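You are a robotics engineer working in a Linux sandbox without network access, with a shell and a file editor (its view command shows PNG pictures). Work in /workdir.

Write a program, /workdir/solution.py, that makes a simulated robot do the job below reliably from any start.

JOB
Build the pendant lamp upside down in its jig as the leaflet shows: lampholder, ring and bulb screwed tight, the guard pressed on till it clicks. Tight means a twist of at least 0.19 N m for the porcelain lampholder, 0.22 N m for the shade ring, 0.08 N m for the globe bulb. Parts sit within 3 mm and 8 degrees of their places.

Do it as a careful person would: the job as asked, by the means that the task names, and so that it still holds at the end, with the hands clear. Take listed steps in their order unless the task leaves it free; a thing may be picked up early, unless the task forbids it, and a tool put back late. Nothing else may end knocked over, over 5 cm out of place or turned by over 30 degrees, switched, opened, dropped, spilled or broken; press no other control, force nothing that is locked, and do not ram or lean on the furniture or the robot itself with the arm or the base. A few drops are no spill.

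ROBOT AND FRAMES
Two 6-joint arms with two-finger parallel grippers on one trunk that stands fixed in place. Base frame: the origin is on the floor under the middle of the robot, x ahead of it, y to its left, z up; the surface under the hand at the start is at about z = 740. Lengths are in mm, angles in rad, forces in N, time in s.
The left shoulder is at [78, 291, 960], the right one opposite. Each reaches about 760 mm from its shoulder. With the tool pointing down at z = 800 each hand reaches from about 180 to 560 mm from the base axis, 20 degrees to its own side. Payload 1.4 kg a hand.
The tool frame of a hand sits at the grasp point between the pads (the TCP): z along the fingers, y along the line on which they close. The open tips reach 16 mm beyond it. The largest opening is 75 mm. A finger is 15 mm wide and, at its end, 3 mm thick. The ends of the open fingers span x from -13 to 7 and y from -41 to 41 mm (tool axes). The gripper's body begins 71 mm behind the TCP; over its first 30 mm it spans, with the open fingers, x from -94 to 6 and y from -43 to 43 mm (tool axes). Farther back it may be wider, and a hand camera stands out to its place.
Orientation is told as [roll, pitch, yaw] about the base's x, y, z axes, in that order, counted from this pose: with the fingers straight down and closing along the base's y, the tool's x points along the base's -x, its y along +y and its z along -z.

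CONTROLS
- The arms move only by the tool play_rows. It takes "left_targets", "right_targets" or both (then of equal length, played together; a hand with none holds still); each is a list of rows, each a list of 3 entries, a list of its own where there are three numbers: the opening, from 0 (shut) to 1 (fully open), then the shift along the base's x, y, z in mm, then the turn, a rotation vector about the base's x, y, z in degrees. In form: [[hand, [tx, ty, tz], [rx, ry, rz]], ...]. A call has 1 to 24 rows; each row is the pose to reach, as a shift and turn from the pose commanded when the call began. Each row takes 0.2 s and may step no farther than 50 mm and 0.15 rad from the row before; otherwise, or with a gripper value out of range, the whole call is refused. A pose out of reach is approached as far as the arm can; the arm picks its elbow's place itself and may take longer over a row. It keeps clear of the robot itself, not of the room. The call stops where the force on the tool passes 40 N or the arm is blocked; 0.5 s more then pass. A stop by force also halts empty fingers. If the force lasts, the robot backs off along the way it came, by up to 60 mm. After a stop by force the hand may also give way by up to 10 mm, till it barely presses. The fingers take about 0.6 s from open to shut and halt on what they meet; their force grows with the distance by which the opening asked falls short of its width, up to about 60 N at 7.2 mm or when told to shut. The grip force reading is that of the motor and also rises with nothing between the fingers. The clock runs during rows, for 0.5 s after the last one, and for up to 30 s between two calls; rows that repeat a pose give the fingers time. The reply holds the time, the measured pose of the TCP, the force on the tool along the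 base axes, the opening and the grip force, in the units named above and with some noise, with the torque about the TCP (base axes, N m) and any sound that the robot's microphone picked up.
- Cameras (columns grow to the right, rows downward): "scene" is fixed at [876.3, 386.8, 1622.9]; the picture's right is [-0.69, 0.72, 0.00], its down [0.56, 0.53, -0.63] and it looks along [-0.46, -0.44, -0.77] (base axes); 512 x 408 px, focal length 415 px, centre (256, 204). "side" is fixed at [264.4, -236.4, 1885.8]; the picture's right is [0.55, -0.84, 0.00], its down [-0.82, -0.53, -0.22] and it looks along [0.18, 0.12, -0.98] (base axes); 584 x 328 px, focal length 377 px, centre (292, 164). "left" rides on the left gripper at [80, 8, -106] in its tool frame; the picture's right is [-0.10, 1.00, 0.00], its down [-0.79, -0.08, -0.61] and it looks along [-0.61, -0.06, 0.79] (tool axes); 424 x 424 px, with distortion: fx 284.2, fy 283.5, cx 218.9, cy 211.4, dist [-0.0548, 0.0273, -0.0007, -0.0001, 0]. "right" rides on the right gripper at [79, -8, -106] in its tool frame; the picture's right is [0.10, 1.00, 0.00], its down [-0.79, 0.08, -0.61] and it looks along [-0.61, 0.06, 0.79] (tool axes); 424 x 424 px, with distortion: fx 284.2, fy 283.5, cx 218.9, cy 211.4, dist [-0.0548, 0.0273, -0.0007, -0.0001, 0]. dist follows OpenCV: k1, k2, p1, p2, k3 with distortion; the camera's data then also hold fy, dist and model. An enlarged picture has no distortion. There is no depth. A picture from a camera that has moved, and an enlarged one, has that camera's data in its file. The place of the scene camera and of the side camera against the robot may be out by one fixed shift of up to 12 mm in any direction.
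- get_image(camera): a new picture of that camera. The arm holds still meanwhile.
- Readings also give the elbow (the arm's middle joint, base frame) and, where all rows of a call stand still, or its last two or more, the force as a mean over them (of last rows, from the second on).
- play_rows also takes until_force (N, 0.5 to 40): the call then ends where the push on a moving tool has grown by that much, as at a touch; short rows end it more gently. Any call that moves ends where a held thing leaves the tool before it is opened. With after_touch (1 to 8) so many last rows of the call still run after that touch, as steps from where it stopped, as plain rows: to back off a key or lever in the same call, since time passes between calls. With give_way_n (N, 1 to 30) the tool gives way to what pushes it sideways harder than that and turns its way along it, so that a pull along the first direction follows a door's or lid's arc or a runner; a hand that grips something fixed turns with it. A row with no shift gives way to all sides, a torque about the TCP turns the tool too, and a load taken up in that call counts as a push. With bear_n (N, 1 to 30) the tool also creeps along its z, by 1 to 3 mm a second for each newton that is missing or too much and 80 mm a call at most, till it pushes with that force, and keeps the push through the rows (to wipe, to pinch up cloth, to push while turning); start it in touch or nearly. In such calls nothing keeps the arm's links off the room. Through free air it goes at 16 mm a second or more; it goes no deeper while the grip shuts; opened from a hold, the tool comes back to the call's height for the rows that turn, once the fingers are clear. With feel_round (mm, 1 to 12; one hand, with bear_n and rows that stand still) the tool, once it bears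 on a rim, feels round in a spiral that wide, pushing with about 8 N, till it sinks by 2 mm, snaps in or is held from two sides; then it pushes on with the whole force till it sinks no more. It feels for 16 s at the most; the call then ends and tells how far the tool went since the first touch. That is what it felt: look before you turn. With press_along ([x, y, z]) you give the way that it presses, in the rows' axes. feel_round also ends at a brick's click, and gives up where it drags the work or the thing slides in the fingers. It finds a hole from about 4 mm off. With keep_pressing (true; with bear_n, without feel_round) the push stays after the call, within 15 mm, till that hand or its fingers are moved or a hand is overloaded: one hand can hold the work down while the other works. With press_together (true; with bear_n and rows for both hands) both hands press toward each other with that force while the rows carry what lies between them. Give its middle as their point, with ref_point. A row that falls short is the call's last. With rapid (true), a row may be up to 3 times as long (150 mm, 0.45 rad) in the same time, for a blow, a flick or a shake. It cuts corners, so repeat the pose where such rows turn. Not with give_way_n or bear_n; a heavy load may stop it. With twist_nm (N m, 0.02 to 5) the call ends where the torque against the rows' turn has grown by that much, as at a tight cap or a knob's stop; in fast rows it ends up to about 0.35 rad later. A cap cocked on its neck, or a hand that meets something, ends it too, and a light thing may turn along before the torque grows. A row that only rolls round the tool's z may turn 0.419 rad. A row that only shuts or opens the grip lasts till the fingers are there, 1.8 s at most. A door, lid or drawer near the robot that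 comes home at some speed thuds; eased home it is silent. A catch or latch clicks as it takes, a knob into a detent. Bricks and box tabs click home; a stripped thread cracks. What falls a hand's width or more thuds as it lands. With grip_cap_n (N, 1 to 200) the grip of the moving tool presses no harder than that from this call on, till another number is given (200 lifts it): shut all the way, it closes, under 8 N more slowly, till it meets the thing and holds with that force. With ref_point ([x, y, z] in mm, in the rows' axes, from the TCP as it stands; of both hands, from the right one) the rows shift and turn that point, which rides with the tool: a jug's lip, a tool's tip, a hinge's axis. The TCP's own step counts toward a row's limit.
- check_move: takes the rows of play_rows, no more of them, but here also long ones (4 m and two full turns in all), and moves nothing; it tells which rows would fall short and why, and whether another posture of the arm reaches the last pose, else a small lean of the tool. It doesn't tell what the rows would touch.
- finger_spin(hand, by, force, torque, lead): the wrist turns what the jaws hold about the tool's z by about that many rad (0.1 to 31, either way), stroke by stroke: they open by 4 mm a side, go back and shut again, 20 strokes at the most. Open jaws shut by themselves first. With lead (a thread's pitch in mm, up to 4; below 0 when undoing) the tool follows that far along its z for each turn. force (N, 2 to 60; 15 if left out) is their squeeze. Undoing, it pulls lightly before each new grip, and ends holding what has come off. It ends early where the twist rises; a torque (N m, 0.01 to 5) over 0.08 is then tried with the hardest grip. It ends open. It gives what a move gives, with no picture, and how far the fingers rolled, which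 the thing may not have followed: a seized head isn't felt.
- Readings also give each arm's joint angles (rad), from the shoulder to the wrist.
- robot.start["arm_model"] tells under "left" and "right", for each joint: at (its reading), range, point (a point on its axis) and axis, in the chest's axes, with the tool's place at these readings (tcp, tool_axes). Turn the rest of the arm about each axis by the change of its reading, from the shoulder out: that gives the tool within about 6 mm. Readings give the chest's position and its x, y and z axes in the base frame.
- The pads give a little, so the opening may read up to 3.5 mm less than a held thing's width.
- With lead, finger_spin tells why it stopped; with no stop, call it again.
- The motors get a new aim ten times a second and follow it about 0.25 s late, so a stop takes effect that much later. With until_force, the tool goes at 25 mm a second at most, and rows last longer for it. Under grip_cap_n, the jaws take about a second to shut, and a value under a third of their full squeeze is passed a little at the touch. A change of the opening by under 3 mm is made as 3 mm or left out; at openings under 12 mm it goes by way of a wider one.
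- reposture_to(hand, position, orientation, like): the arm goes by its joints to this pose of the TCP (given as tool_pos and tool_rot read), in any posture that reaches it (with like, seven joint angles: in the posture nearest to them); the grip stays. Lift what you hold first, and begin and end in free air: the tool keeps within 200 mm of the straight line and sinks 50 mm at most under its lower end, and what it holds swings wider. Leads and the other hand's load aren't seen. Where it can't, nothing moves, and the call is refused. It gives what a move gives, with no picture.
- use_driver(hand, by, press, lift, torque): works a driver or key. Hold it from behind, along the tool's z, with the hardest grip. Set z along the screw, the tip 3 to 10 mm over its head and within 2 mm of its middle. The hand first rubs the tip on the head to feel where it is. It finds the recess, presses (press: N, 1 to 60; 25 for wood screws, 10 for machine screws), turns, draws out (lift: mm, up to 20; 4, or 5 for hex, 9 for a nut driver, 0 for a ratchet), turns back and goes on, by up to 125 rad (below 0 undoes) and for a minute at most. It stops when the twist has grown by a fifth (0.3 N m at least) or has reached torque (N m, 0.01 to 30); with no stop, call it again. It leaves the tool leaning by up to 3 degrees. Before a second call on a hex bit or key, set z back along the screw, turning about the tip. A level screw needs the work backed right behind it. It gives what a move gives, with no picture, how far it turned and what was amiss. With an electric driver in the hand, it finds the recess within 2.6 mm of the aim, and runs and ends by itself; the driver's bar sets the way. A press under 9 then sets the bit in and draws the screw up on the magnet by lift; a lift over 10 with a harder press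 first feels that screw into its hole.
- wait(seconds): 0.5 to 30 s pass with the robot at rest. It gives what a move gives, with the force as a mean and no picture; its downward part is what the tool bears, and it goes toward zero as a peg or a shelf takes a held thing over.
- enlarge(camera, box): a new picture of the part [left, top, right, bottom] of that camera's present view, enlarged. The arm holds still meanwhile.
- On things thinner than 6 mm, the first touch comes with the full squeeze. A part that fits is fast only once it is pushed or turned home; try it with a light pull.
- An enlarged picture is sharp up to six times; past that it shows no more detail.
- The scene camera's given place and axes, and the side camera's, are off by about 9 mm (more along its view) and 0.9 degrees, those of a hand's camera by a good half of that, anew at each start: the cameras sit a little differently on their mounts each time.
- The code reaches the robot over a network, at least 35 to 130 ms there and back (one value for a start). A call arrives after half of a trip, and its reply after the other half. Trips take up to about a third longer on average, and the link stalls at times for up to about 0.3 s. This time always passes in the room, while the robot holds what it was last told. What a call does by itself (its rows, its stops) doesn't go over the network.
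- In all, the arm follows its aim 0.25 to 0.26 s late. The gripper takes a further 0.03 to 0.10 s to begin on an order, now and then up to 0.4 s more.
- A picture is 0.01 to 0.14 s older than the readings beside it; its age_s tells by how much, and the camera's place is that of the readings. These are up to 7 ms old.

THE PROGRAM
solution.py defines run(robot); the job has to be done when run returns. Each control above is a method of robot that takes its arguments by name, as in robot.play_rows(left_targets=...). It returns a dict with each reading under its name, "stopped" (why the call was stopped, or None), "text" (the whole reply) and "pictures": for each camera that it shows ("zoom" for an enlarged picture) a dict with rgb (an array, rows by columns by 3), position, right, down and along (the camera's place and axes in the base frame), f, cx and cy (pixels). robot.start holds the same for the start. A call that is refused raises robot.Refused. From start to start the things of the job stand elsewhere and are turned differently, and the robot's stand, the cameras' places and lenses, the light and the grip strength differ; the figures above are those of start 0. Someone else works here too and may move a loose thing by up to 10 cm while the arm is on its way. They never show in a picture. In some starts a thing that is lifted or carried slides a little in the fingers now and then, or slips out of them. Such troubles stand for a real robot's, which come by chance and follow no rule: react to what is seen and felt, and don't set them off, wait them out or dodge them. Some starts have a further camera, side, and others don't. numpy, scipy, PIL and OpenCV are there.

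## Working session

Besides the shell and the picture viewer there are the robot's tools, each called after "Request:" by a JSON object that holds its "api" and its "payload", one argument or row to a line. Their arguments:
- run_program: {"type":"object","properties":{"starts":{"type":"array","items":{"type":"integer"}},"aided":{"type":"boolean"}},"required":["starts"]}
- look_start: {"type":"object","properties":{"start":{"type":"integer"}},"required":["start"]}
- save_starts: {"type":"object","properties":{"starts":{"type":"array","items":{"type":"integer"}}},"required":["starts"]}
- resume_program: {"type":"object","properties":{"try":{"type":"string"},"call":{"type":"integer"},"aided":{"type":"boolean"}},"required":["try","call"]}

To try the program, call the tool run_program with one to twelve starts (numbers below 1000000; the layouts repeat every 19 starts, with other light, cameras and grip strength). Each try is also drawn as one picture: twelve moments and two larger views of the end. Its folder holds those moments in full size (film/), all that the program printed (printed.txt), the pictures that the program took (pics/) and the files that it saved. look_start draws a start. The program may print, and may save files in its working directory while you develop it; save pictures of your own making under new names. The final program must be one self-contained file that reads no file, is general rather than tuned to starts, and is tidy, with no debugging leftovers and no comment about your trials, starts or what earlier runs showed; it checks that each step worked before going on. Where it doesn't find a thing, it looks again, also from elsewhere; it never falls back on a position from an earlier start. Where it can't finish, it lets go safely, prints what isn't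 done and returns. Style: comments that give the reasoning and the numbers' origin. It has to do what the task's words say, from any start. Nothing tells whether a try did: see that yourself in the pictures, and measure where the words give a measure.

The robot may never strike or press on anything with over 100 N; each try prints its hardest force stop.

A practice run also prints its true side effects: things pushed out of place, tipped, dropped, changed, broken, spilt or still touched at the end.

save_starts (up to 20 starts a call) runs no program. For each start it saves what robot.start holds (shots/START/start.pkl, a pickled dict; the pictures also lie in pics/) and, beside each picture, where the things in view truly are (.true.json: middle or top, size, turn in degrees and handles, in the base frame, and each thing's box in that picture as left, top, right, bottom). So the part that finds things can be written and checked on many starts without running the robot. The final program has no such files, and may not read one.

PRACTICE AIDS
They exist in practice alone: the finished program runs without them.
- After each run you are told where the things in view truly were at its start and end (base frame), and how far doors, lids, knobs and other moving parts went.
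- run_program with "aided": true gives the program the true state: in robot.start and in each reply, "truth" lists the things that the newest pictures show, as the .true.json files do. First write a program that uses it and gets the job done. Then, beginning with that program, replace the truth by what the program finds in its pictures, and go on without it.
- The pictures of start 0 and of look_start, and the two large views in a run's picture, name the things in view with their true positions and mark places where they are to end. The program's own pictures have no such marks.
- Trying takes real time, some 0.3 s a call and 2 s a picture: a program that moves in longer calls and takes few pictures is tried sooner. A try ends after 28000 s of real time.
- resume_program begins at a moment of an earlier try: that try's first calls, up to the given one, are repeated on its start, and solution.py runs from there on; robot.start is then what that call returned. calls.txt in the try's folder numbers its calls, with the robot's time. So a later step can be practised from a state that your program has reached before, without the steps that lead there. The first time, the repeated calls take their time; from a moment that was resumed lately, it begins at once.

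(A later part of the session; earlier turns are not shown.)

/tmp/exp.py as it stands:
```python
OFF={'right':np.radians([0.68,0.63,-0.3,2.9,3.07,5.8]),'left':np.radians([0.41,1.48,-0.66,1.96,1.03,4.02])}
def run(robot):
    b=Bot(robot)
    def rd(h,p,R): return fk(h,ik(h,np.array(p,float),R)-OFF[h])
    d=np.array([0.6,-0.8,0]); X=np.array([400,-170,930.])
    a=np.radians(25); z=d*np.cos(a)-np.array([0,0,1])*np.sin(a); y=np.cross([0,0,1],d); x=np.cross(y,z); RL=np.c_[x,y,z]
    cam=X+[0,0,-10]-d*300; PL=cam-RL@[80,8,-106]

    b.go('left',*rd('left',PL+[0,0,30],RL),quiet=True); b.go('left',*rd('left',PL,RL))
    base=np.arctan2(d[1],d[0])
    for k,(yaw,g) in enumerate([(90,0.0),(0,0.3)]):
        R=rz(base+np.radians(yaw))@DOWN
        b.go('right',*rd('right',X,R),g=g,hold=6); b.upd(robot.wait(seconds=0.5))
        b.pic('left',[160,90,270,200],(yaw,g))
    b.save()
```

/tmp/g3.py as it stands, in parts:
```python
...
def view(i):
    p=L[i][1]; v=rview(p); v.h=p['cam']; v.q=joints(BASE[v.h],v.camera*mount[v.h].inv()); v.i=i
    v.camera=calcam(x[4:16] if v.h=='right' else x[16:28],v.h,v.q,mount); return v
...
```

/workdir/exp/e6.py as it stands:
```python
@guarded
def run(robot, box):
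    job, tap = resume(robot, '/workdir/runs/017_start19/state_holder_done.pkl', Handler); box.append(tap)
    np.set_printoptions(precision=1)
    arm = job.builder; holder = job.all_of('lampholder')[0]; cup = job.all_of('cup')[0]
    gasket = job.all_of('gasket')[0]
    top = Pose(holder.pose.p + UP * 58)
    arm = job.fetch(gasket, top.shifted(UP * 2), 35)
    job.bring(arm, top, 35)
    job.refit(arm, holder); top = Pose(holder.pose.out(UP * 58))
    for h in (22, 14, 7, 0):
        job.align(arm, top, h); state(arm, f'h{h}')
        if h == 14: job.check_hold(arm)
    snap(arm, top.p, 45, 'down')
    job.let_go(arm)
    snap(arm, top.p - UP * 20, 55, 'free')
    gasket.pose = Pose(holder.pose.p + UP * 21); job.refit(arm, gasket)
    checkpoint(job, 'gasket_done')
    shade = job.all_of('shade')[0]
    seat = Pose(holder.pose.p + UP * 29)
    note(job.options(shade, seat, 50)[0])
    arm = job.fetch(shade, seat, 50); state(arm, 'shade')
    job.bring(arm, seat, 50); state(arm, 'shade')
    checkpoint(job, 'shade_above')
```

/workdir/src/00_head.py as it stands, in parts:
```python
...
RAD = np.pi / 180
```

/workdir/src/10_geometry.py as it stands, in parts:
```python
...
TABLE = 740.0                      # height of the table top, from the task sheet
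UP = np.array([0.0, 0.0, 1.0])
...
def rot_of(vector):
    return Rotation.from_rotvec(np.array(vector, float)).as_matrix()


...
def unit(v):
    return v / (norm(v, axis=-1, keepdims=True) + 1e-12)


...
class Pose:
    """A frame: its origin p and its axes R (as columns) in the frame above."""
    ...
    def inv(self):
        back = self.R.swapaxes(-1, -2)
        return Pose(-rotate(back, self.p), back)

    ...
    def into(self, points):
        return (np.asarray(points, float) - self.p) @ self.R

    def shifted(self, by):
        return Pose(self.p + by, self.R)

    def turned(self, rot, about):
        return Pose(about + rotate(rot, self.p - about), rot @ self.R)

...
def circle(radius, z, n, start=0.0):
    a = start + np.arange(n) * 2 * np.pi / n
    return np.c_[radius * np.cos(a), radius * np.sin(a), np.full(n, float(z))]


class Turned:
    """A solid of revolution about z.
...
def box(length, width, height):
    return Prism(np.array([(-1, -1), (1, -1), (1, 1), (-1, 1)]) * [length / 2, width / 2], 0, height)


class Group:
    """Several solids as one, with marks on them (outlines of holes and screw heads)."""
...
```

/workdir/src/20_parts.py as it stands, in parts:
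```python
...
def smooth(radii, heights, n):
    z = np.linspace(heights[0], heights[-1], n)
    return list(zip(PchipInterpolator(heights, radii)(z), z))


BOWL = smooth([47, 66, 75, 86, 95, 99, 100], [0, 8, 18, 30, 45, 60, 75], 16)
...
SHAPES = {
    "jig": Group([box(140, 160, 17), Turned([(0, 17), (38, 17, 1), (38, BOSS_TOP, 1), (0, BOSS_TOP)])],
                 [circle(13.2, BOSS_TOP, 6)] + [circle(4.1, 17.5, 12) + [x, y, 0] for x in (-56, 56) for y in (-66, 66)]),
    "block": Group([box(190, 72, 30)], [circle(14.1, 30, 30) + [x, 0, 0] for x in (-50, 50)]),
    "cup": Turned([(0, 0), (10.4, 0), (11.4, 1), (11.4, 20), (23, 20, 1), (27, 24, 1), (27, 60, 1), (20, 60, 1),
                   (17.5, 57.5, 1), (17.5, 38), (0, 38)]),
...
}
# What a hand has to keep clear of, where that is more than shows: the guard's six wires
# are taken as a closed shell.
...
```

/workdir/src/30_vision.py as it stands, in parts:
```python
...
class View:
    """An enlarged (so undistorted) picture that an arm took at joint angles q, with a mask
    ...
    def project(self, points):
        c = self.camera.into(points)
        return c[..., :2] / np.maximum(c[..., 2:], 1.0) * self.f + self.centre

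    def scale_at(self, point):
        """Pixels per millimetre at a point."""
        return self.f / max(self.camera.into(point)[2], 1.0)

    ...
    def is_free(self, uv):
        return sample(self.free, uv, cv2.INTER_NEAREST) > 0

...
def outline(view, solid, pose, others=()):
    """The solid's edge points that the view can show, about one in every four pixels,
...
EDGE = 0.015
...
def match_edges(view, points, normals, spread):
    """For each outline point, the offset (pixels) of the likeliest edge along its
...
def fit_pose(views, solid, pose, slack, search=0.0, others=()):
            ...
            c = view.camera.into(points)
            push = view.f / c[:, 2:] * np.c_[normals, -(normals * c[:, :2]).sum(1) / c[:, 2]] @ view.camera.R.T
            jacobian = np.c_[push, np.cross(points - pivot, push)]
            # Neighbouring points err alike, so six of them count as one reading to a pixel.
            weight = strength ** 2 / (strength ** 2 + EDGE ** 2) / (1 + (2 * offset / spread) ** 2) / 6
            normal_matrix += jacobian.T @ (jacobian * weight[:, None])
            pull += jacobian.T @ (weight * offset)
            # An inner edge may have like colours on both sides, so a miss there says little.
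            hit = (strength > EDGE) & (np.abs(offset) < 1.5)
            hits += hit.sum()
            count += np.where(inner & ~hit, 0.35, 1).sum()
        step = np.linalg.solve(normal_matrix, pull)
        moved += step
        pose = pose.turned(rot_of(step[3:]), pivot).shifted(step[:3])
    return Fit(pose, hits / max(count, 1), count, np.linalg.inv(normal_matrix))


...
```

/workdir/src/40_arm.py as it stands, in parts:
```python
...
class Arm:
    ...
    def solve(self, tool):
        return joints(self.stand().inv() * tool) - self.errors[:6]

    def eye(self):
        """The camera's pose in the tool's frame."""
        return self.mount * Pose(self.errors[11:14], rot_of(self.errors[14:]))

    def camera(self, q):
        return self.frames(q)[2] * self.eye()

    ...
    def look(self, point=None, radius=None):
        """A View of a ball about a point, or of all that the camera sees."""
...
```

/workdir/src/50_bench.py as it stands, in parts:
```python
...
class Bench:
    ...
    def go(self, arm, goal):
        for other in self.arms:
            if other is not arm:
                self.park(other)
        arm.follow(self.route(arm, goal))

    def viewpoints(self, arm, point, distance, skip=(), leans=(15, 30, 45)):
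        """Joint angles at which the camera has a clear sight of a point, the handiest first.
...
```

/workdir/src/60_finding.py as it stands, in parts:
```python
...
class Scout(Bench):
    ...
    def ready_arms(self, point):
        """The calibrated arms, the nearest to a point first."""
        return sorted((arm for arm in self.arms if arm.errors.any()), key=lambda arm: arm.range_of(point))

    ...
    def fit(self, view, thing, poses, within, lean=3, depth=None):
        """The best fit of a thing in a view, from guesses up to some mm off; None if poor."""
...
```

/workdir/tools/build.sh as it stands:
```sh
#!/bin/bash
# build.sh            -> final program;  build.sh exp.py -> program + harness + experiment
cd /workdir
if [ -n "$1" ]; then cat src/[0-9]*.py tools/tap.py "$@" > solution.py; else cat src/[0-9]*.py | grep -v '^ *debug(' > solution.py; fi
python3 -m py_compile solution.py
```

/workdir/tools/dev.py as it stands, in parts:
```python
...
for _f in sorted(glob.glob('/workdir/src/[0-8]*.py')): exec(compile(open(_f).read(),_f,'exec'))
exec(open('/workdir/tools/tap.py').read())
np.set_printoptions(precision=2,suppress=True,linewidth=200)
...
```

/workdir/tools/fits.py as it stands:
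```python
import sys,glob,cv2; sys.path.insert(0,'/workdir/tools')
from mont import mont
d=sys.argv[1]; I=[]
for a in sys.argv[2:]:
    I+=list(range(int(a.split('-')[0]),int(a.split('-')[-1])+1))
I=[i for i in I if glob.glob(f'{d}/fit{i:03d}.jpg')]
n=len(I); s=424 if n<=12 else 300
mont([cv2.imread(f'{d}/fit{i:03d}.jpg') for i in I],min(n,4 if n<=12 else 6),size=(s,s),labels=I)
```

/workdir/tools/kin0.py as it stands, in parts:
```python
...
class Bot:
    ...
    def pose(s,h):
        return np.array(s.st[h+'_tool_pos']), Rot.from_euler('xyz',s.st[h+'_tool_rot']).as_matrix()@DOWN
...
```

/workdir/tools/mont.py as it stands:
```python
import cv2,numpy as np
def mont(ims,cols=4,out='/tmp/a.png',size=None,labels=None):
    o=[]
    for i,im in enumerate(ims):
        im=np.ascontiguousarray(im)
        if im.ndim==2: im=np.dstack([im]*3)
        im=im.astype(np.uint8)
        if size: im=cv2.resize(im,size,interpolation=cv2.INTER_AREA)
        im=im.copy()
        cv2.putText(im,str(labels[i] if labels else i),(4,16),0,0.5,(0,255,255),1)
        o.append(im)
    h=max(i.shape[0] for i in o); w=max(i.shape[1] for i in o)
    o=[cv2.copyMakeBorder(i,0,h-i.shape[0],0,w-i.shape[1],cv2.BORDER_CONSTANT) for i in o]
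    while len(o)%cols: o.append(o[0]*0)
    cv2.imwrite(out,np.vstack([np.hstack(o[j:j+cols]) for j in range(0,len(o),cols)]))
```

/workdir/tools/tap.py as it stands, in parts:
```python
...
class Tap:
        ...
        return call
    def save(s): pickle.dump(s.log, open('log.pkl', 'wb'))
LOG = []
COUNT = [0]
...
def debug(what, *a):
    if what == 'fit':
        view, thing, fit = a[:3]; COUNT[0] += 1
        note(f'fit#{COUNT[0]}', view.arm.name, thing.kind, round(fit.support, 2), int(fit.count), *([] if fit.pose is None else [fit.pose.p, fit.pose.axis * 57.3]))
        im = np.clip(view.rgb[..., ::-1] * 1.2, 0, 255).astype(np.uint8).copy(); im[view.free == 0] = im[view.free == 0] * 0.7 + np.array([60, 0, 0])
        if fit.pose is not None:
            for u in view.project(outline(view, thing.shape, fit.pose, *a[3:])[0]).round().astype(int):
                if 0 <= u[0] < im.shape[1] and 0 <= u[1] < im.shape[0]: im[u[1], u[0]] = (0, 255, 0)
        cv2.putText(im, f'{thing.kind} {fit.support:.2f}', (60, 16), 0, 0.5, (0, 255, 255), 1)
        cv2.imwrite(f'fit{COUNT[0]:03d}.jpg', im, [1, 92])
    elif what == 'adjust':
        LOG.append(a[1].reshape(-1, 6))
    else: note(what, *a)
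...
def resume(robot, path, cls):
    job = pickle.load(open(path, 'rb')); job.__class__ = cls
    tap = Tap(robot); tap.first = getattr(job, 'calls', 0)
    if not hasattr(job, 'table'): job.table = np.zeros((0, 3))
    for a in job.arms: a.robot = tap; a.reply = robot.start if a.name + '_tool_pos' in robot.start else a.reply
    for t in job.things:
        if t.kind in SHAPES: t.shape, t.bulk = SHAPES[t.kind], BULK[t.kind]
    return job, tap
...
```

View /tmp/a.png

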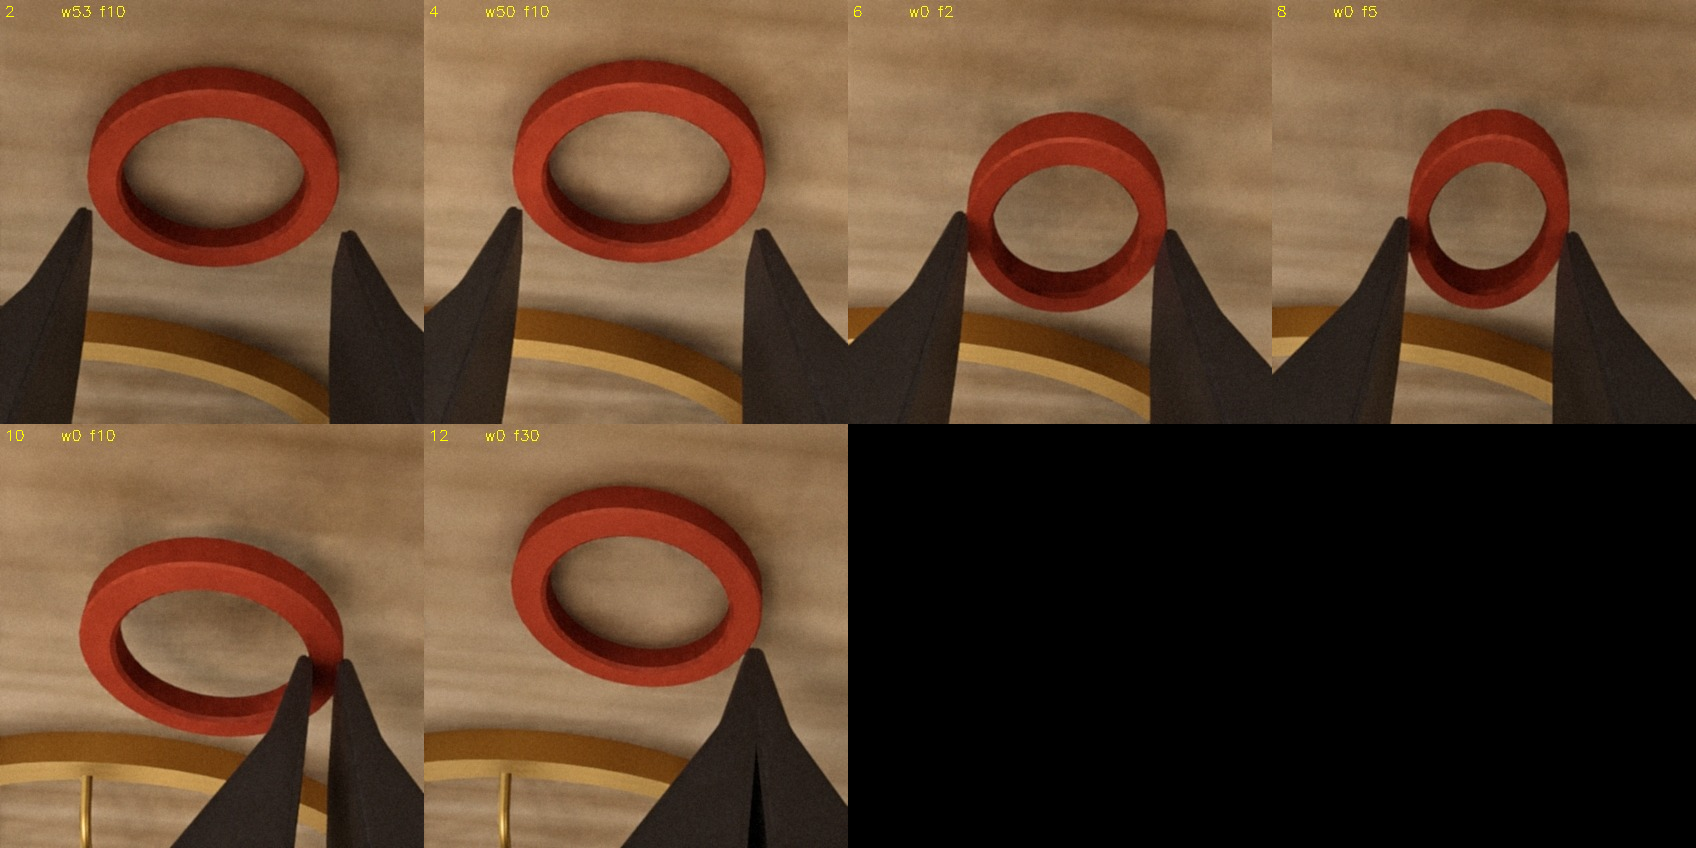

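```bash
cd /workdir && python3 - <<'E'
p='/workdir/tools/tap.py'; s=open(p).read()
s=s.replace("        cv2.imwrite(f'fit{COUNT[0]:03d}.jpg', im, [1, 92])\n    elif","        cv2.imwrite(f'fit{COUNT[0]:03d}.jpg', im, [1, 92])\n        if fit.pose is not None: FITS.append((COUNT[0], thing.kind, view.rgb.astype(np.uint8), view.f, view.centre, (view.camera.p, view.camera.R), view.free, (fit.pose.p, fit.pose.R), fit.support))\n    elif")
s=s.replace("LOG = []","LOG = []; FITS = []")
s=s.replace("def save(s): pickle.dump(s.log, open('log.pkl', 'wb'))","def save(s): pickle.dump(s.log, open('log.pkl', 'wb')); pickle.dump(FITS, open('fits.pkl', 'wb'))")
open(p,'w').write(s)
p='/workdir/src/20_parts.py'; s=open(p).read()
s=s.replace("7.6, 1","7, 1")
open(p,'w').write(s)
p='/workdir/src/30_vision.py'; s=open(p).read()
s=s.replace("hit = (strength > EDGE) & (np.abs(offset) < 1.5)","hit = (strength > EDGE) & (np.abs(offset) < max(1.5, 0.45 * view.scale_at(pivot)))")
open(p,'w').write(s)
E
cat > exp/shapes.py <<'E'
@guarded
def run(robot, box):
    job, tap = resume(robot, '/workdir/runs/012_start19/state_seen.pkl', Handler); box.append(tap)
    for thing in [t for t in job.things if t.kind in SHAPES and t.kind != 'block']:
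        arm = job.ready_arms(thing.middle)[0]; used = []
        for lean in (12, 30, 45, 58, 68, 76, 45, 60):
            places = job.viewpoints(arm, thing.middle, 110 + 1.4 * thing.size, [thing], [lean])
            if used and len(places): places = places[norm(arm.camera(places).p[:, None] - np.array(used), axis=-1).min(1) > 50]
            if not len(places): continue
            try: job.go(arm, places[0])
            except Setback: continue
            v = arm.look(thing.middle, thing.size + 6); used.append(v.camera.p)
            job.fit(v, thing, [thing.pose], 8)
E
tools/build.sh exp/shapes.py
```

```text
(no output)
```

Request:
{"api": "resume_program", "payload": {
  "try": "012_start19",
  "call": 117
}}

```text
start 19: the program ran to its end; ended at 560 s after 152 calls; force stops 0; side effects: none; picture: runs/021_start19/film.png
truly, at the start (base frame, mm): socket cup middle [639.0, -94.0, 770.0], turned 78.0 degrees; shade gasket middle [409.0, -232.0, 744.0], turned 119.0 degrees; dome shade middle [618.0, 181.0, 777.0], turned 174.0 degrees; shade gasket middle [363.0, -524.0, 744.0], turned -69.0 degrees; porcelain lampholder middle [445.0, 287.0, 769.0], turned 33.0 degrees; shade ring middle [354.0, -641.0, 747.0], turned -98.0 degrees; globe bulb middle [464.0, -32.0, 759.0], turned 37.0 degrees; wire guard middle [533.0, -555.0, 771.0], turned -175.0 degrees; parts block middle [355.0, 30.0, 755.0], turned -90.0 degrees
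truly, at the end (base frame, mm): socket cup middle [639.0, -94.0, 770.0], turned 78.0 degrees; shade gasket middle [409.0, -232.0, 744.0], turned 119.0 degrees; dome shade middle [618.0, 181.0, 777.0], turned 174.0 degrees; shade gasket middle [363.0, -524.0, 744.0], turned -69.0 degrees; porcelain lampholder middle [445.0, 287.0, 769.0], turned 33.0 degrees; shade ring middle [354.0, -641.0, 747.0], turned -98.0 degrees; globe bulb middle [464.0, -32.0, 759.0], turned 37.0 degrees; wire guard middle [533.0, -555.0, 771.0], turned -175.0 degrees; oak floor sample middle [350.0, 820.0, 748.0], turned -98.0 degrees
```

```bash
cd /workdir && cut -c1-100 runs/021_start19/dbg.txt | awk '{print $1,$3,$4}' | tr '\n' ';'
```

```text
fit#1 jig 0.97;fit#2 jig 0.98;fit#3 jig 0.99;fit#4 jig 0.94;fit#5 jig 0.92;fit#6 jig 0.95;fit#7 jig 0.98;fit#8 jig 0.97;fit#9 shade 0.99;fit#10 shade 0.92;fit#11 shade 0.86;fit#12 shade 0.87;fit#13 shade 0.9;fit#14 shade 0.92;fit#15 shade 0.86;fit#16 shade 0.89;fit#17 guard 0.79;fit#18 guard 0.83;fit#19 guard 0.86;fit#20 guard 0.85;fit#21 guard 0.83;fit#22 guard 0.84;fit#23 guard 0.86;fit#24 guard 0.88;fit#25 cup 0.82;fit#26 cup 0.85;fit#27 cup 0.82;fit#28 cup 0.83;fit#29 cup 0.83;fit#30 cup 0.84;fit#31 cup 0.82;fit#32 cup 0.82;fit#33 bulb 0.82;fit#34 bulb 0.85;fit#35 bulb 0.9;fit#36 bulb 0.86;fit#37 bulb 0.85;fit#38 bulb 0.96;fit#39 bulb 0.89;fit#40 bulb 1.0;fit#41 lampholder 0.9;fit#42 lampholder 0.86;fit#43 lampholder 0.86;fit#44 lampholder 0.92;fit#45 lampholder 0.96;fit#46 lampholder 0.93;fit#47 lampholder 0.85;fit#48 lampholder 0.93;fit#49 ring 0.98;fit#50 ring 0.93;fit#51 ring 0.9;fit#52 ring 0.89;fit#53 ring 0.78;fit#54 ring 0.91;fit#55 ring 0.92;fit#56 ring 0.88;fit#57 gasket 0.98;fit#58 gasket 0.99;fit#59 gasket 0.97;fit#60 gasket 0.95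;fit#61 gasket 0.94;fit#62 gasket 0.87;fit#63 gasket 0.97;fit#64 gasket 0.94;fit#65 gasket 0.99;fit#66 gasket 1.0;fit#67 gasket 1.0;fit#68 gasket 0.95;fit#69 gasket 0.95;fit#70 gasket 0.93;fit#71 gasket 0.99;fit#72 gasket 0.95;
```

```bash
cd /workdir && python3 tools/fits.py runs/021_start19 5 6 12 14 20 22 29 30 35 38 45 46 51 53 54 62
```

```text
(no output)
```

```bash
cd /workdir && python3 - <<'E'
import cv2,sys
sys.path.insert(0,'tools')
from mont import mont
I=[6,12,14,20,22,30,35,38,46,51,53,62]
mont([cv2.imread(f'runs/021_start19/fit{i:03d}.jpg') for i in I],4,size=(424,424),labels=I)
E
```

```text
(no output)
```

View /tmp/a.png

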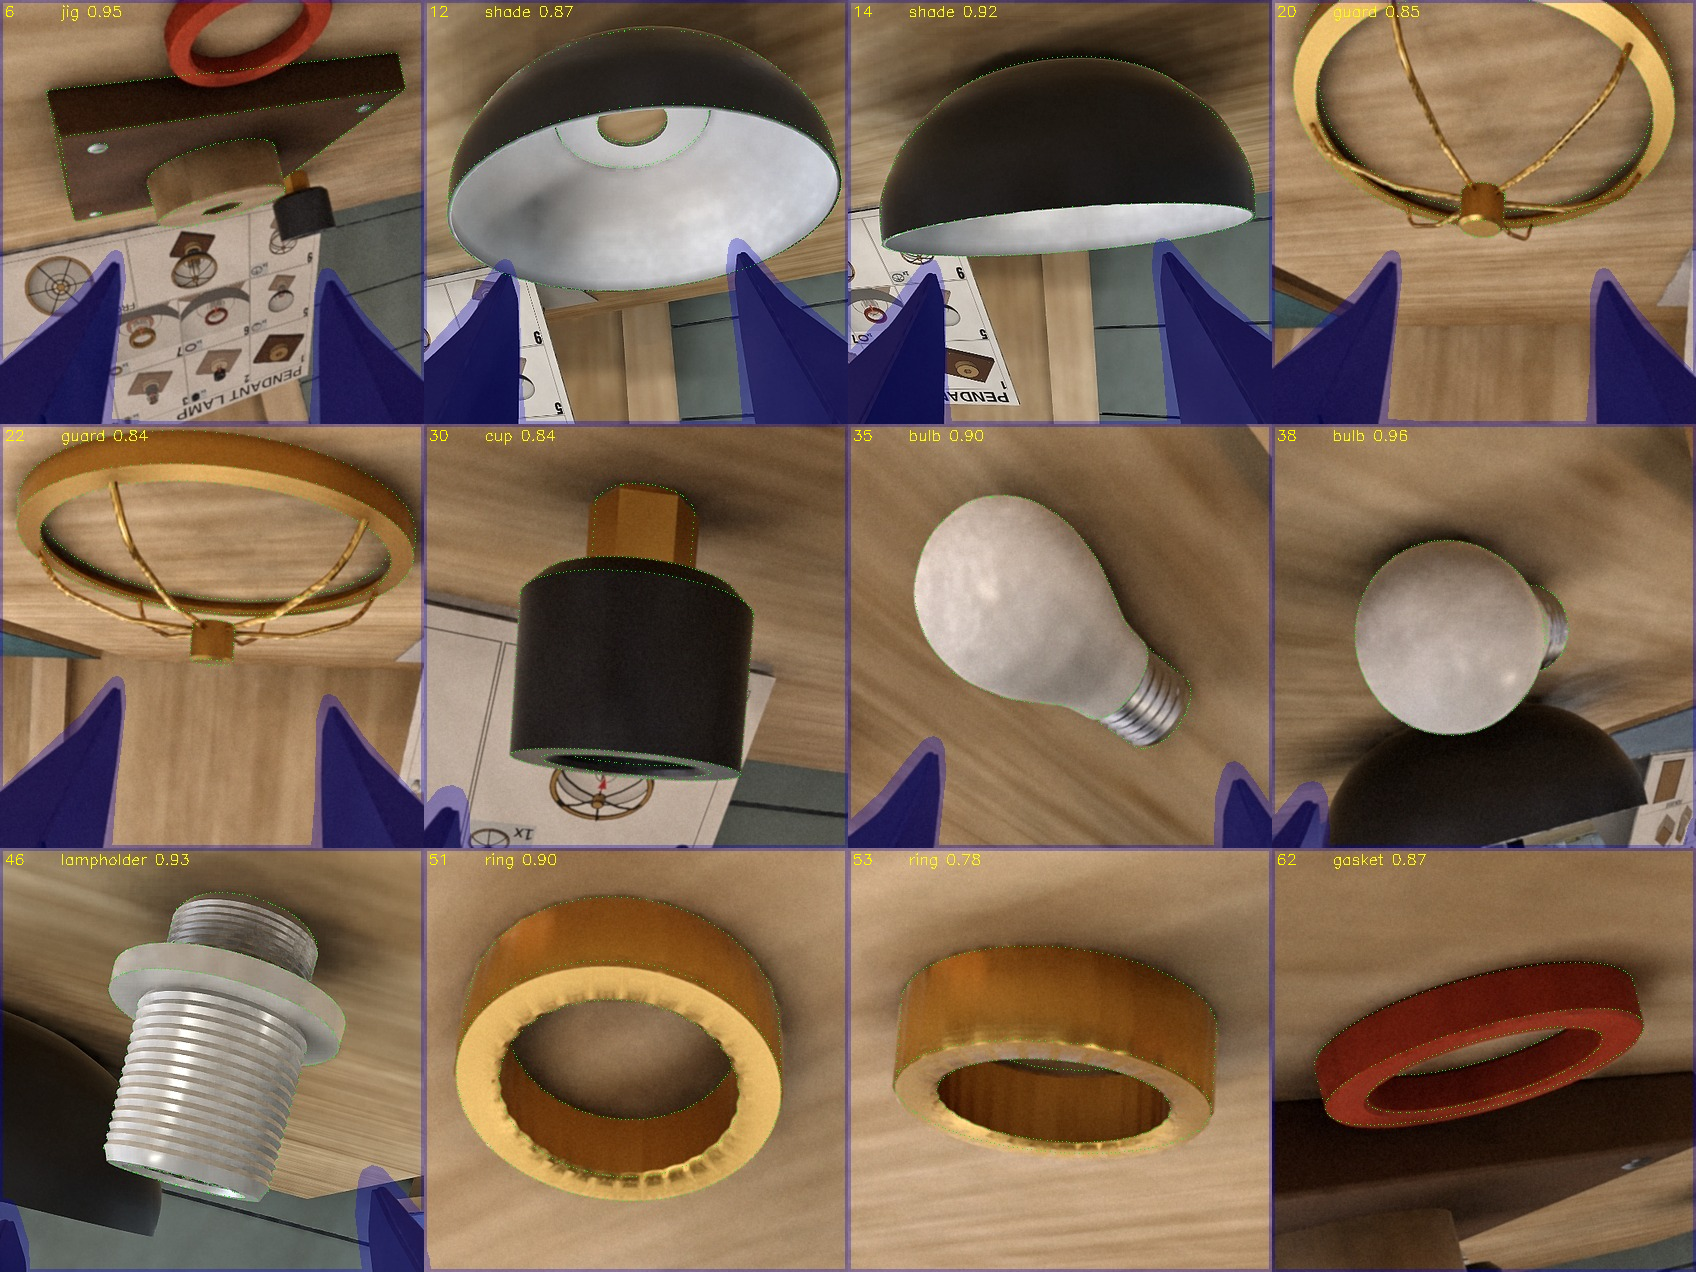

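```bash
cd /workdir && cat > tools/shapefit.py <<'E'
exec(open('/workdir/tools/dev.py').read())
class FakeArm:
    def __init__(s,c): s.c=c
    def camera(s,q): return s.c
def load(run,kind,ids=None):
    out=[]
    for n,k,rgb,f,c,cam,free,pose,sup in pickle.load(open(f'/workdir/runs/{run}/fits.pkl','rb')):
        if k==kind and (ids is None or n in ids):
            v=View(dict(rgb=rgb,f=f,cx=c[0]+.5,cy=c[1]+.5),FakeArm(Pose(*cam)),None); v.free=free; out.append([v,Pose(*pose)])
    return out
def shapefit(data,build,p0,sig,upright=True,iters=8):
    names=list(p0); p=np.array([p0[k] for k in names],float); s=np.array([sig.get(k,1.5) for k in names]); P0=p.copy(); n=len(p)
    def profs(p): return build(**dict(zip(names,p)))
    def segs(p):
        C=[np.array([c[:2] for c in pr],float) for pr in profs(p)]
        return np.vstack(C),np.vstack([np.roll(c,-1,0) for c in C])
    for it in range(iters):
        solid=Group([Turned(pr) for pr in profs(p)]); A,B=segs(p)
        dA,dB=zip(*[[(x-y)/.01 for x,y in zip(segs(p+np.eye(n)[k]*.01),(A,B))] for k in range(n)]); dA,dB=np.array(dA),np.array(dB)
        N=n+6*len(data); H=np.zeros((N,N)); g=np.zeros(N); H[:n,:n]=np.diag(1/s**2); g[:n]=(P0-p)/s**2; sup=[]
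        mean=np.mean([d[1].p for d in data],0)
        if upright: mean[2]=TABLE
        for i,(v,pose) in enumerate(data):
            pts,nor,inner=outline(v,solid,pose); ok=v.is_free(v.project(pts)); pts,nor=pts[ok],nor[ok]
            spread=max(1.5,(1.5 if it<3 else .5)*v.scale_at(pose.p)); off,st=match_edges(v,pts,nor,spread)
            c=v.camera.into(pts); push=v.f/c[:,2:]*np.c_[nor,-(nor*c[:,:2]).sum(1)/c[:,2]]@v.camera.R.T
            L=pose.into(pts); rz=np.c_[np.hypot(L[:,0],L[:,1]),L[:,2]]; D=B-A
            t=np.clip(((rz[:,None]-A)*D).sum(-1)/(D*D).sum(-1),0,1); j=norm(rz[:,None]-A-t[...,None]*D,axis=-1).argmin(1); t=t[np.arange(len(j)),j][:,None]
            drz=dA[:,j]*(1-t)+dB[:,j]*t; pl=push@pose.R
            Js=(drz[...,0]*(pl*unit(L*[1,1,0])).sum(1)+drz[...,1]*pl[:,2]).T
            J=np.zeros((len(pts),N)); J[:,:n]=Js; k=n+6*i; J[:,k:k+6]=np.c_[push,np.cross(pts-pose.p,push)]
            w=st**2/(st**2+EDGE**2)/(1+(2*off/spread)**2)/6; H+=J.T@(J*w[:,None]); g+=J.T@(w*off)
            sg=np.array([1.5,1.5,1.5,.5*RAD,.5*RAD,.5*RAD])*(1 if upright else 3); H[k:k+6,k:k+6]+=np.diag(1/sg**2)
            g[k:k+6]+=np.r_[mean-pose.p,np.cross(pose.axis,UP)*upright]/sg**2
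            sup.append(np.mean((st>EDGE)&(np.abs(off)<1.5)))
        d=np.linalg.solve(H,g); p=p+d[:n]
        for i,x in enumerate(data): e=d[n+6*i:n+6*i+6]; x[1]=x[1].turned(rot_of(e[3:]),x[1].p).shifted(e[:3])
    sd=np.sqrt(np.diag(np.linalg.inv(H))[:n])
    print(' '.join(f'{k}={x:.2f}({e:.2f})' for k,x,e in zip(names,p,sd))); print('  sup',np.array(sup),'z',np.array([d[1].p[2] for d in data])-740)
    return solid
if __name__=='__main__':
    R='021_start19'
    shapefit(load(R,'cup'),lambda R,H,rn,zn,r0,z1,ri,rb,zb,c:[[(0,0),(rn-c,0),(rn,c),(rn,zn),(r0,zn),(R,z1,1),(R,H,1),(ri,H,1),(rb,zb),(rb,38),(0,38)]],dict(R=27,H=60,rn=11.4,zn=20,r0=23,z1=24,ri=20,rb=17.5,zb=57.5,c=1),dict(R=.05,H=.3))
    shapefit(load(R,'lampholder'),lambda R,H,rs,c,z0,z1,rb,zc,rt,ri:[[(0,0),(rs-c,0),(rs,c),(rs,z0),(R,z0),(R,z1,1),(rb,z1),(rb,zc),(rt,H),(ri,H-2),(ri,36),(0,36)]],dict(R=27,H=58,rs=16.7,c=1,z0=16,z1=21,rb=19.9,zc=55.3,rt=17.2,ri=14),dict(R=.1,H=.3))
    for ids in (range(57,65),range(65,73)):
        shapefit(load(R,'gasket',ids),lambda R,H,ri,c,co:[[(ri+c,0),(R,0),(R,H,1),(ri+c,H),(ri,H-c,1),(ri,c)]],dict(R=28,H=7.5,ri=20.8,c=.7,co=0),dict(R=.3))
    shapefit(load(R,'ring'),lambda R,H,ri,c,d:[[(ri+d,0),(R,0),(R,H,1),(ri+c,H),(ri,H-c),(ri,d)]],dict(R=28,H=14.6,ri=20.8,c=1.5,d=1),dict(R=.5))
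    shapefit(load(R,'guard'),lambda R,H,ri,zl,ro,rh,z0,z1:[[(ro,0),(R,0),(R,H,1),(ri,H,1),(ri,zl),(ro,zl)],[(0,z0),(rh,z0),(rh,z1-1.5),(rh-1.5,z1,1),(0,z1)]],dict(R=105.5,H=10.6,ri=95,zl=7.5,ro=101,rh=12.6,z0=41,z1=63),dict(R=.2,z1=.4))
    shapefit(load(R,'shade'),lambda a,b,c,d,e,f,R,H,rh,rf:[[(rh,0)]+smooth([a,b,c,d,e,f,R],[0,8,18,30,45,60,H],16)[:-1]+[(R,H,1)]+[(r-1.5,z) for r,z in smooth([a,b,c,d,e,f,R],[0,8,18,30,45,60,H],16)[:0:-1]]+[(rf,2,1),(rh,2,1)]],dict(a=47,b=66,c=75,d=86,e=95,f=99,R=100,H=75,rh=21.1,rf=45.3),dict(R=.2,H=.3,a=3,b=3,c=3,d=3))
    shapefit(load(R,'bulb'),lambda rc,zc,r0,z0,a,b,c,d,e,R,zg:[[(0,0),(r0,0),(rc,z0),(rc,zc,1)]+smooth([a,b,c,d,e,R],[zc+.5,30,38,46,54,zg],15)+[(R*np.cos(t),zg+R*np.sin(t)) for t in np.linspace(.1,np.pi/2,12)]],dict(rc=13.1,zc=23.5,r0=8,z0=4,a=13.2,b=13.6,c=16.5,d=20.2,e=22.7,R=23.5,zg=62.5),dict(R=.1,zg=.1),False)
E
time python3 tools/shapefit.py
```

```text
R=27.00(0.04) H=60.23(0.20) rn=12.35(0.15) zn=19.86(0.26) r0=22.65(0.30) z1=23.93(0.20) ri=18.97(0.04) rb=17.36(0.10) zb=57.44(0.51) c=2.70(0.32)
  sup [0.88 0.95 0.95 0.87 0.91 0.87 0.93 0.88] z [ 0.64  0.5   0.22  0.37 -0.75 -0.67  0.65  0.85]
R=27.22(0.07) H=57.55(0.20) rs=17.21(0.14) c=1.16(0.33) z0=14.66(0.21) z1=19.77(0.20) rb=20.13(0.06) zc=53.89(0.28) rt=18.19(0.11) ri=13.40(0.08)
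  sup [0.93 0.96 0.97 0.91 0.91 0.96 0.94 0.9 ] z [ 1.58  1.6   0.69 -0.02 -0.18 -1.2  -0.18  0.2 ]
R=28.12(0.08) H=7.01(0.04) ri=20.70(0.06) c=0.53(0.03) co=0.00(1.50)
  sup [0.9  0.99 1.   1.   0.9  0.85 0.99 0.99] z [ 0.76  0.08 -0.2  -0.15 -1.06 -1.25 -0.18 -0.83]
R=28.34(0.08) H=6.99(0.04) ri=20.87(0.06) c=0.49(0.03) co=0.00(1.50)
  sup [0.95 0.99 1.   1.   0.85 0.77 0.99 0.99] z [ 0.7   0.53  0.27  0.19  0.42 -0.97  0.55  0.39]
R=28.01(0.08) H=15.22(0.05) ri=20.75(0.07) c=1.14(0.07) d=1.12(0.09)
  sup [0.84 0.92 0.94 0.95 0.85 0.82 0.96 0.91] z [ 0.39  0.52  0.52  0.5   0.58 -0.4  -0.04  0.33]
R=105.60(0.14) H=10.88(0.13) ri=95.27(0.14) zl=8.23(0.21) ro=104.13(0.43) rh=12.61(0.11) z0=41.13(0.26) z1=63.34(0.20)
  sup [0.92 0.87 0.8  0.82 0.83 0.86 0.77 0.81] z [ 1.04  1.3   1.16  0.71  0.1  -0.2   0.93  0.56]
a=45.89(1.78) b=66.87(0.35) c=76.06(0.45) d=87.58(0.23) e=95.28(0.18) f=100.00(0.16) R=100.10(0.14) H=74.69(0.16) rh=21.11(0.12) rf=45.17(0.10)
  sup [0.99 0.95 0.85 0.83 0.9  0.98 0.82 0.88] z [-0.87  0.87  0.12  0.46 -0.04 -0.14 -0.72  0.82]
rc=13.12(0.11) zc=22.57(0.28) r0=7.13(0.89) z0=4.23(0.42) a=13.94(0.12) b=14.60(0.16) c=17.10(0.18) d=20.42(0.15) e=22.76(0.12) R=23.50(0.09) zg=62.50(0.10)
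  sup [0.93 0.97 0.95 0.98 0.98 0.94 0.99 1.  ] z [ 9.92 10.71 11.06 11.25 10.72  9.73 10.52 10.57]
real	0m8.559s
user	0m15.114s
sys	0m0.260s
```

```bash
cd /workdir && python3 - <<'E'
p='/workdir/src/20_parts.py'; s=open(p).read()
old=s[s.index('BOWL = '):s.index('# What a hand has to keep clear of')]
new='''BOWL = smooth([46, 66.8, 76.1, 87.5, 95.3, 99.7, 100], [0, 8, 18, 30, 45, 60, 75], 16)
GLOBE = [(23.5 * np.cos(a), 62.5 + 23.5 * np.sin(a)) for a in np.linspace(0.1, np.pi / 2, 12)]
HOOP = Turned([(103, 0), (105.5, 0), (105.5, 10.8, 1), (95.2, 10.8, 1), (95.2, 8.2), (103, 8.2)])
HUB = Turned([(0, 41), (12.6, 41), (12.6, 61.5), (11, 63, 1), (0, 63)])
BOSS_TOP = 41.0

SHAPES = {
    "jig": Group([box(140, 160, 17), Turned([(0, 17), (38, 17, 1), (38, BOSS_TOP, 1), (0, BOSS_TOP)])],
                 [circle(13.2, BOSS_TOP, 6)] + [circle(4.1, 17.5, 12) + [x, y, 0] for x in (-56, 56) for y in (-66, 66)]),
    "block": Group([box(190, 72, 30)], [circle(14.1, 30, 30) + [x, 0, 0] for x in (-50, 50)]),
    "cup": Turned([(0, 0), (9.5, 0), (12.1, 2.6), (12.1, 20), (22.7, 20), (27, 24, 1), (27, 60, 1), (19, 60, 1),
                   (17.4, 57.5), (17.4, 38), (0, 38)]),
    "lampholder": Turned([(0, 0), (16, 0), (17, 1.1), (17, 15), (27, 15), (27, 20, 1), (20, 20),
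                          (20, 54.3), (18, 58), (15, 58), (13.4, 56), (13.4, 36), (0, 36)]),
    "gasket": Turned([(21.1, 0), (28, 0), (28, 7, 1), (21.1, 7), (20.6, 6.5, 1), (20.6, 0.5)]),
    "shade": Turned([(21.1, 0)] + BOWL[:-1] + [(100, 75, 1)] + [(r - 1.5, z) for r, z in BOWL[:0:-1]]
                    + [(45.2, 2, 1), (21.1, 2, 1)]),
    "ring": Turned([(21.9, 0), (28, 0), (28, 15.1, 1), (21.9, 15.1), (20.75, 14), (20.75, 1.1)]),
    "bulb": Turned([(0, 0), (7.2, 0), (13.1, 4.2), (13.1, 22.6, 1)]
                   + smooth([13.9, 14.6, 17.1, 20.4, 22.75, 23.5], [23.1, 30, 38, 46, 54, 62.5], 15) + GLOBE),
    "guard": Group([HOOP, HUB]),
}
'''
s=s.replace(old,new)
open(p,'w').write(s)
E
sed -i 's/holder.pose.p + UP \* 21/holder.pose.p + UP * 20/; s/holder.pose.p + UP \* 29/holder.pose.p + UP * 27.5/' exp/e6.py; tools/build.sh exp/e6.py
```

```text
(no output)
```

Request:
{"api": "resume_program", "payload": {
  "try": "017_start19",
  "call": 274
}}

```text
start 19: the program ran to its end; ended at 633 s after 34 calls; force stops 0; side effects: lamp shade is still touched; picture: runs/022_start19/film.png
truly, at the start (base frame, mm): socket cup middle [639.0, -94.0, 770.0], turned 78.0 degrees; shade gasket middle [409.0, -232.0, 744.0], turned 119.0 degrees; dome shade middle [618.0, 181.0, 777.0], turned 174.0 degrees; shade gasket middle [363.0, -524.0, 744.0], turned -69.0 degrees; porcelain lampholder middle [445.0, 287.0, 769.0], turned 33.0 degrees; shade ring middle [354.0, -641.0, 747.0], turned -98.0 degrees; globe bulb middle [464.0, -32.0, 759.0], turned 37.0 degrees; wire guard middle [533.0, -555.0, 771.0], turned -175.0 degrees; parts block middle [355.0, 30.0, 755.0], turned -90.0 degrees
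truly, at the end (base frame, mm): socket cup middle [510.0, -220.0, 792.0], turned 25.0 degrees; shade gasket middle [509.0, -220.0, 860.0], turned 153.0 degrees; dome shade middle [605.0, 186.0, 797.0], turned 172.0 degrees; shade gasket middle [363.0, -524.0, 744.0], turned -69.0 degrees; porcelain lampholder middle [510.0, -220.0, 835.0], turned 21.0 degrees; shade ring middle [354.0, -641.0, 747.0], turned -98.0 degrees; globe bulb middle [464.0, -32.0, 759.0], turned 37.0 degrees; wire guard middle [533.0, -555.0, 771.0], turned -175.0 degrees; parts block middle [355.0, 30.0, 755.0], turned -90.0 degrees
EXC
```

```bash
cd /workdir && cat runs/022_start19/dbg.txt | cut -c1-200; python3 tools/fits.py runs/022_start19 3-14
```

```text
hop gasket right 18 1.2222222222222223 None
fit#1 right gasket 0.99 469 [ 404.1 -234.   740.1] [ 0.   0.6 57.3]
fit#2 right gasket 1.0 442 [ 404.5 -235.3  740. ] [-0.   0.5 57.3]
grip gasket 5.6 12.9 [-0.6  0.5 -0.1]
fit#3 right gasket 0.99 381 [ 403.3 -232.6  773.4] [ 0.   0.4 57.3]
hold gasket [ 5.4 25.  12.5] [ 2.3 24.7 13.2] [ 0.  -0.2 57.3]
bring 0.8401754250991379 3
fit#4 right gasket 0.98 376 [ 504.1 -220.5  902.3] [ 0.1 -0.3 57.3]
hold gasket [ 5.  24.9 12.4] [ 5.4 25.  12.5] [ 0.1  0.1 57.3]
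fit#5 right lampholder 0.92 234 [ 505.  -223.7  807.8] [-0.2  0.3 57.3]
h22 t 604.1 tool [ 489.5 -243.1  906. ] part [ 505.  -223.5  887.7] F [1.  0.7 0.2] Fm [1.8 0.5 1. ] M [0. 0. 0.] w 5.6 12.6 stop None 
h14 t 605.5 tool [ 490.1 -243.8  898.4] part [ 505.6 -224.2  880.1] F [1.3 0.8 1.1] Fm [0.9 0.3 1.4] M [0. 0. 0.] w 5.6 12.9 stop None 
fit#6 right gasket 0.99 385 [ 505.8 -224.   880.4] [ 0.1  0.4 57.3]
hold gasket [ 4.9 25.3 12.2] [ 5.  24.9 12.4] [ 0.2 -0.  57.3]
h7 t 607.3 tool [ 489.4 -243.8  891.2] part [ 505.1 -223.9  873.2] F [0.  0.2 1.6] Fm [-0.1  0.3  1.4] M [0. 0. 0.] w 5.6 12.7 stop None 
h0 t 608.7 tool [ 488.2 -243.7  882. ] part [ 504.  -223.8  864.1] F [3.2 1.  0.5] Fm [3.8 0.7 0.6] M [-0.   0.   0.1] w 5.6 12.4 stop None 
snap#7 down
snap#8 free
fit#9 right gasket 0 0
CHECKPOINT gasket_done after call 297
[[-0.6 -0.6 -0.6 -0.6 -0.6 -0.6 -0.6 -0.6 -0.6 -0.6  0.2  0.1  0.8  0.9]
 [ 1.   1.   0.6  0.6  1.   1.   1.   1.   0.4  0.4  1.   1.   1.   1. ]]
hop shade left 60 1.5536698921564573 None
fit#10 left shade 0.92 127 [610.9 182.2 739.7] [ 0.2 -0.2 57.3]
fit#11 left shade 0.99 135 [615.4 183.1 739.1] [-0.2 -0.3 57.3]
grip shade 3.1 60.1 [ 1.5 -0.4  1.7]
fit#12 left shade 0 0
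Traceback (most recent call last):
  File "solution.py", line 1333, in run
    try: f(robot, box)
         ~^^^^^^^^^^^^
  File "solution.py", line 1358, in run
    arm = job.fetch(shade, seat, 50); state(arm, 'shade')
  File "solution.py", line 1256, in fetch
    self.lift(arm)
    ~~~~~~~~~^^^^^
  File "solution.py", line 1224, in lift
    self.check_hold(arm)
    ~~~~~~~~~~~~~~~^^^^^
  File "solution.py", line 1199, in check_hold
    raise Setback(f"the {thing.kind} isn't in the fingers as it should be")
<run_path>.Setback: the shade isn't in the fingers as it should be
```

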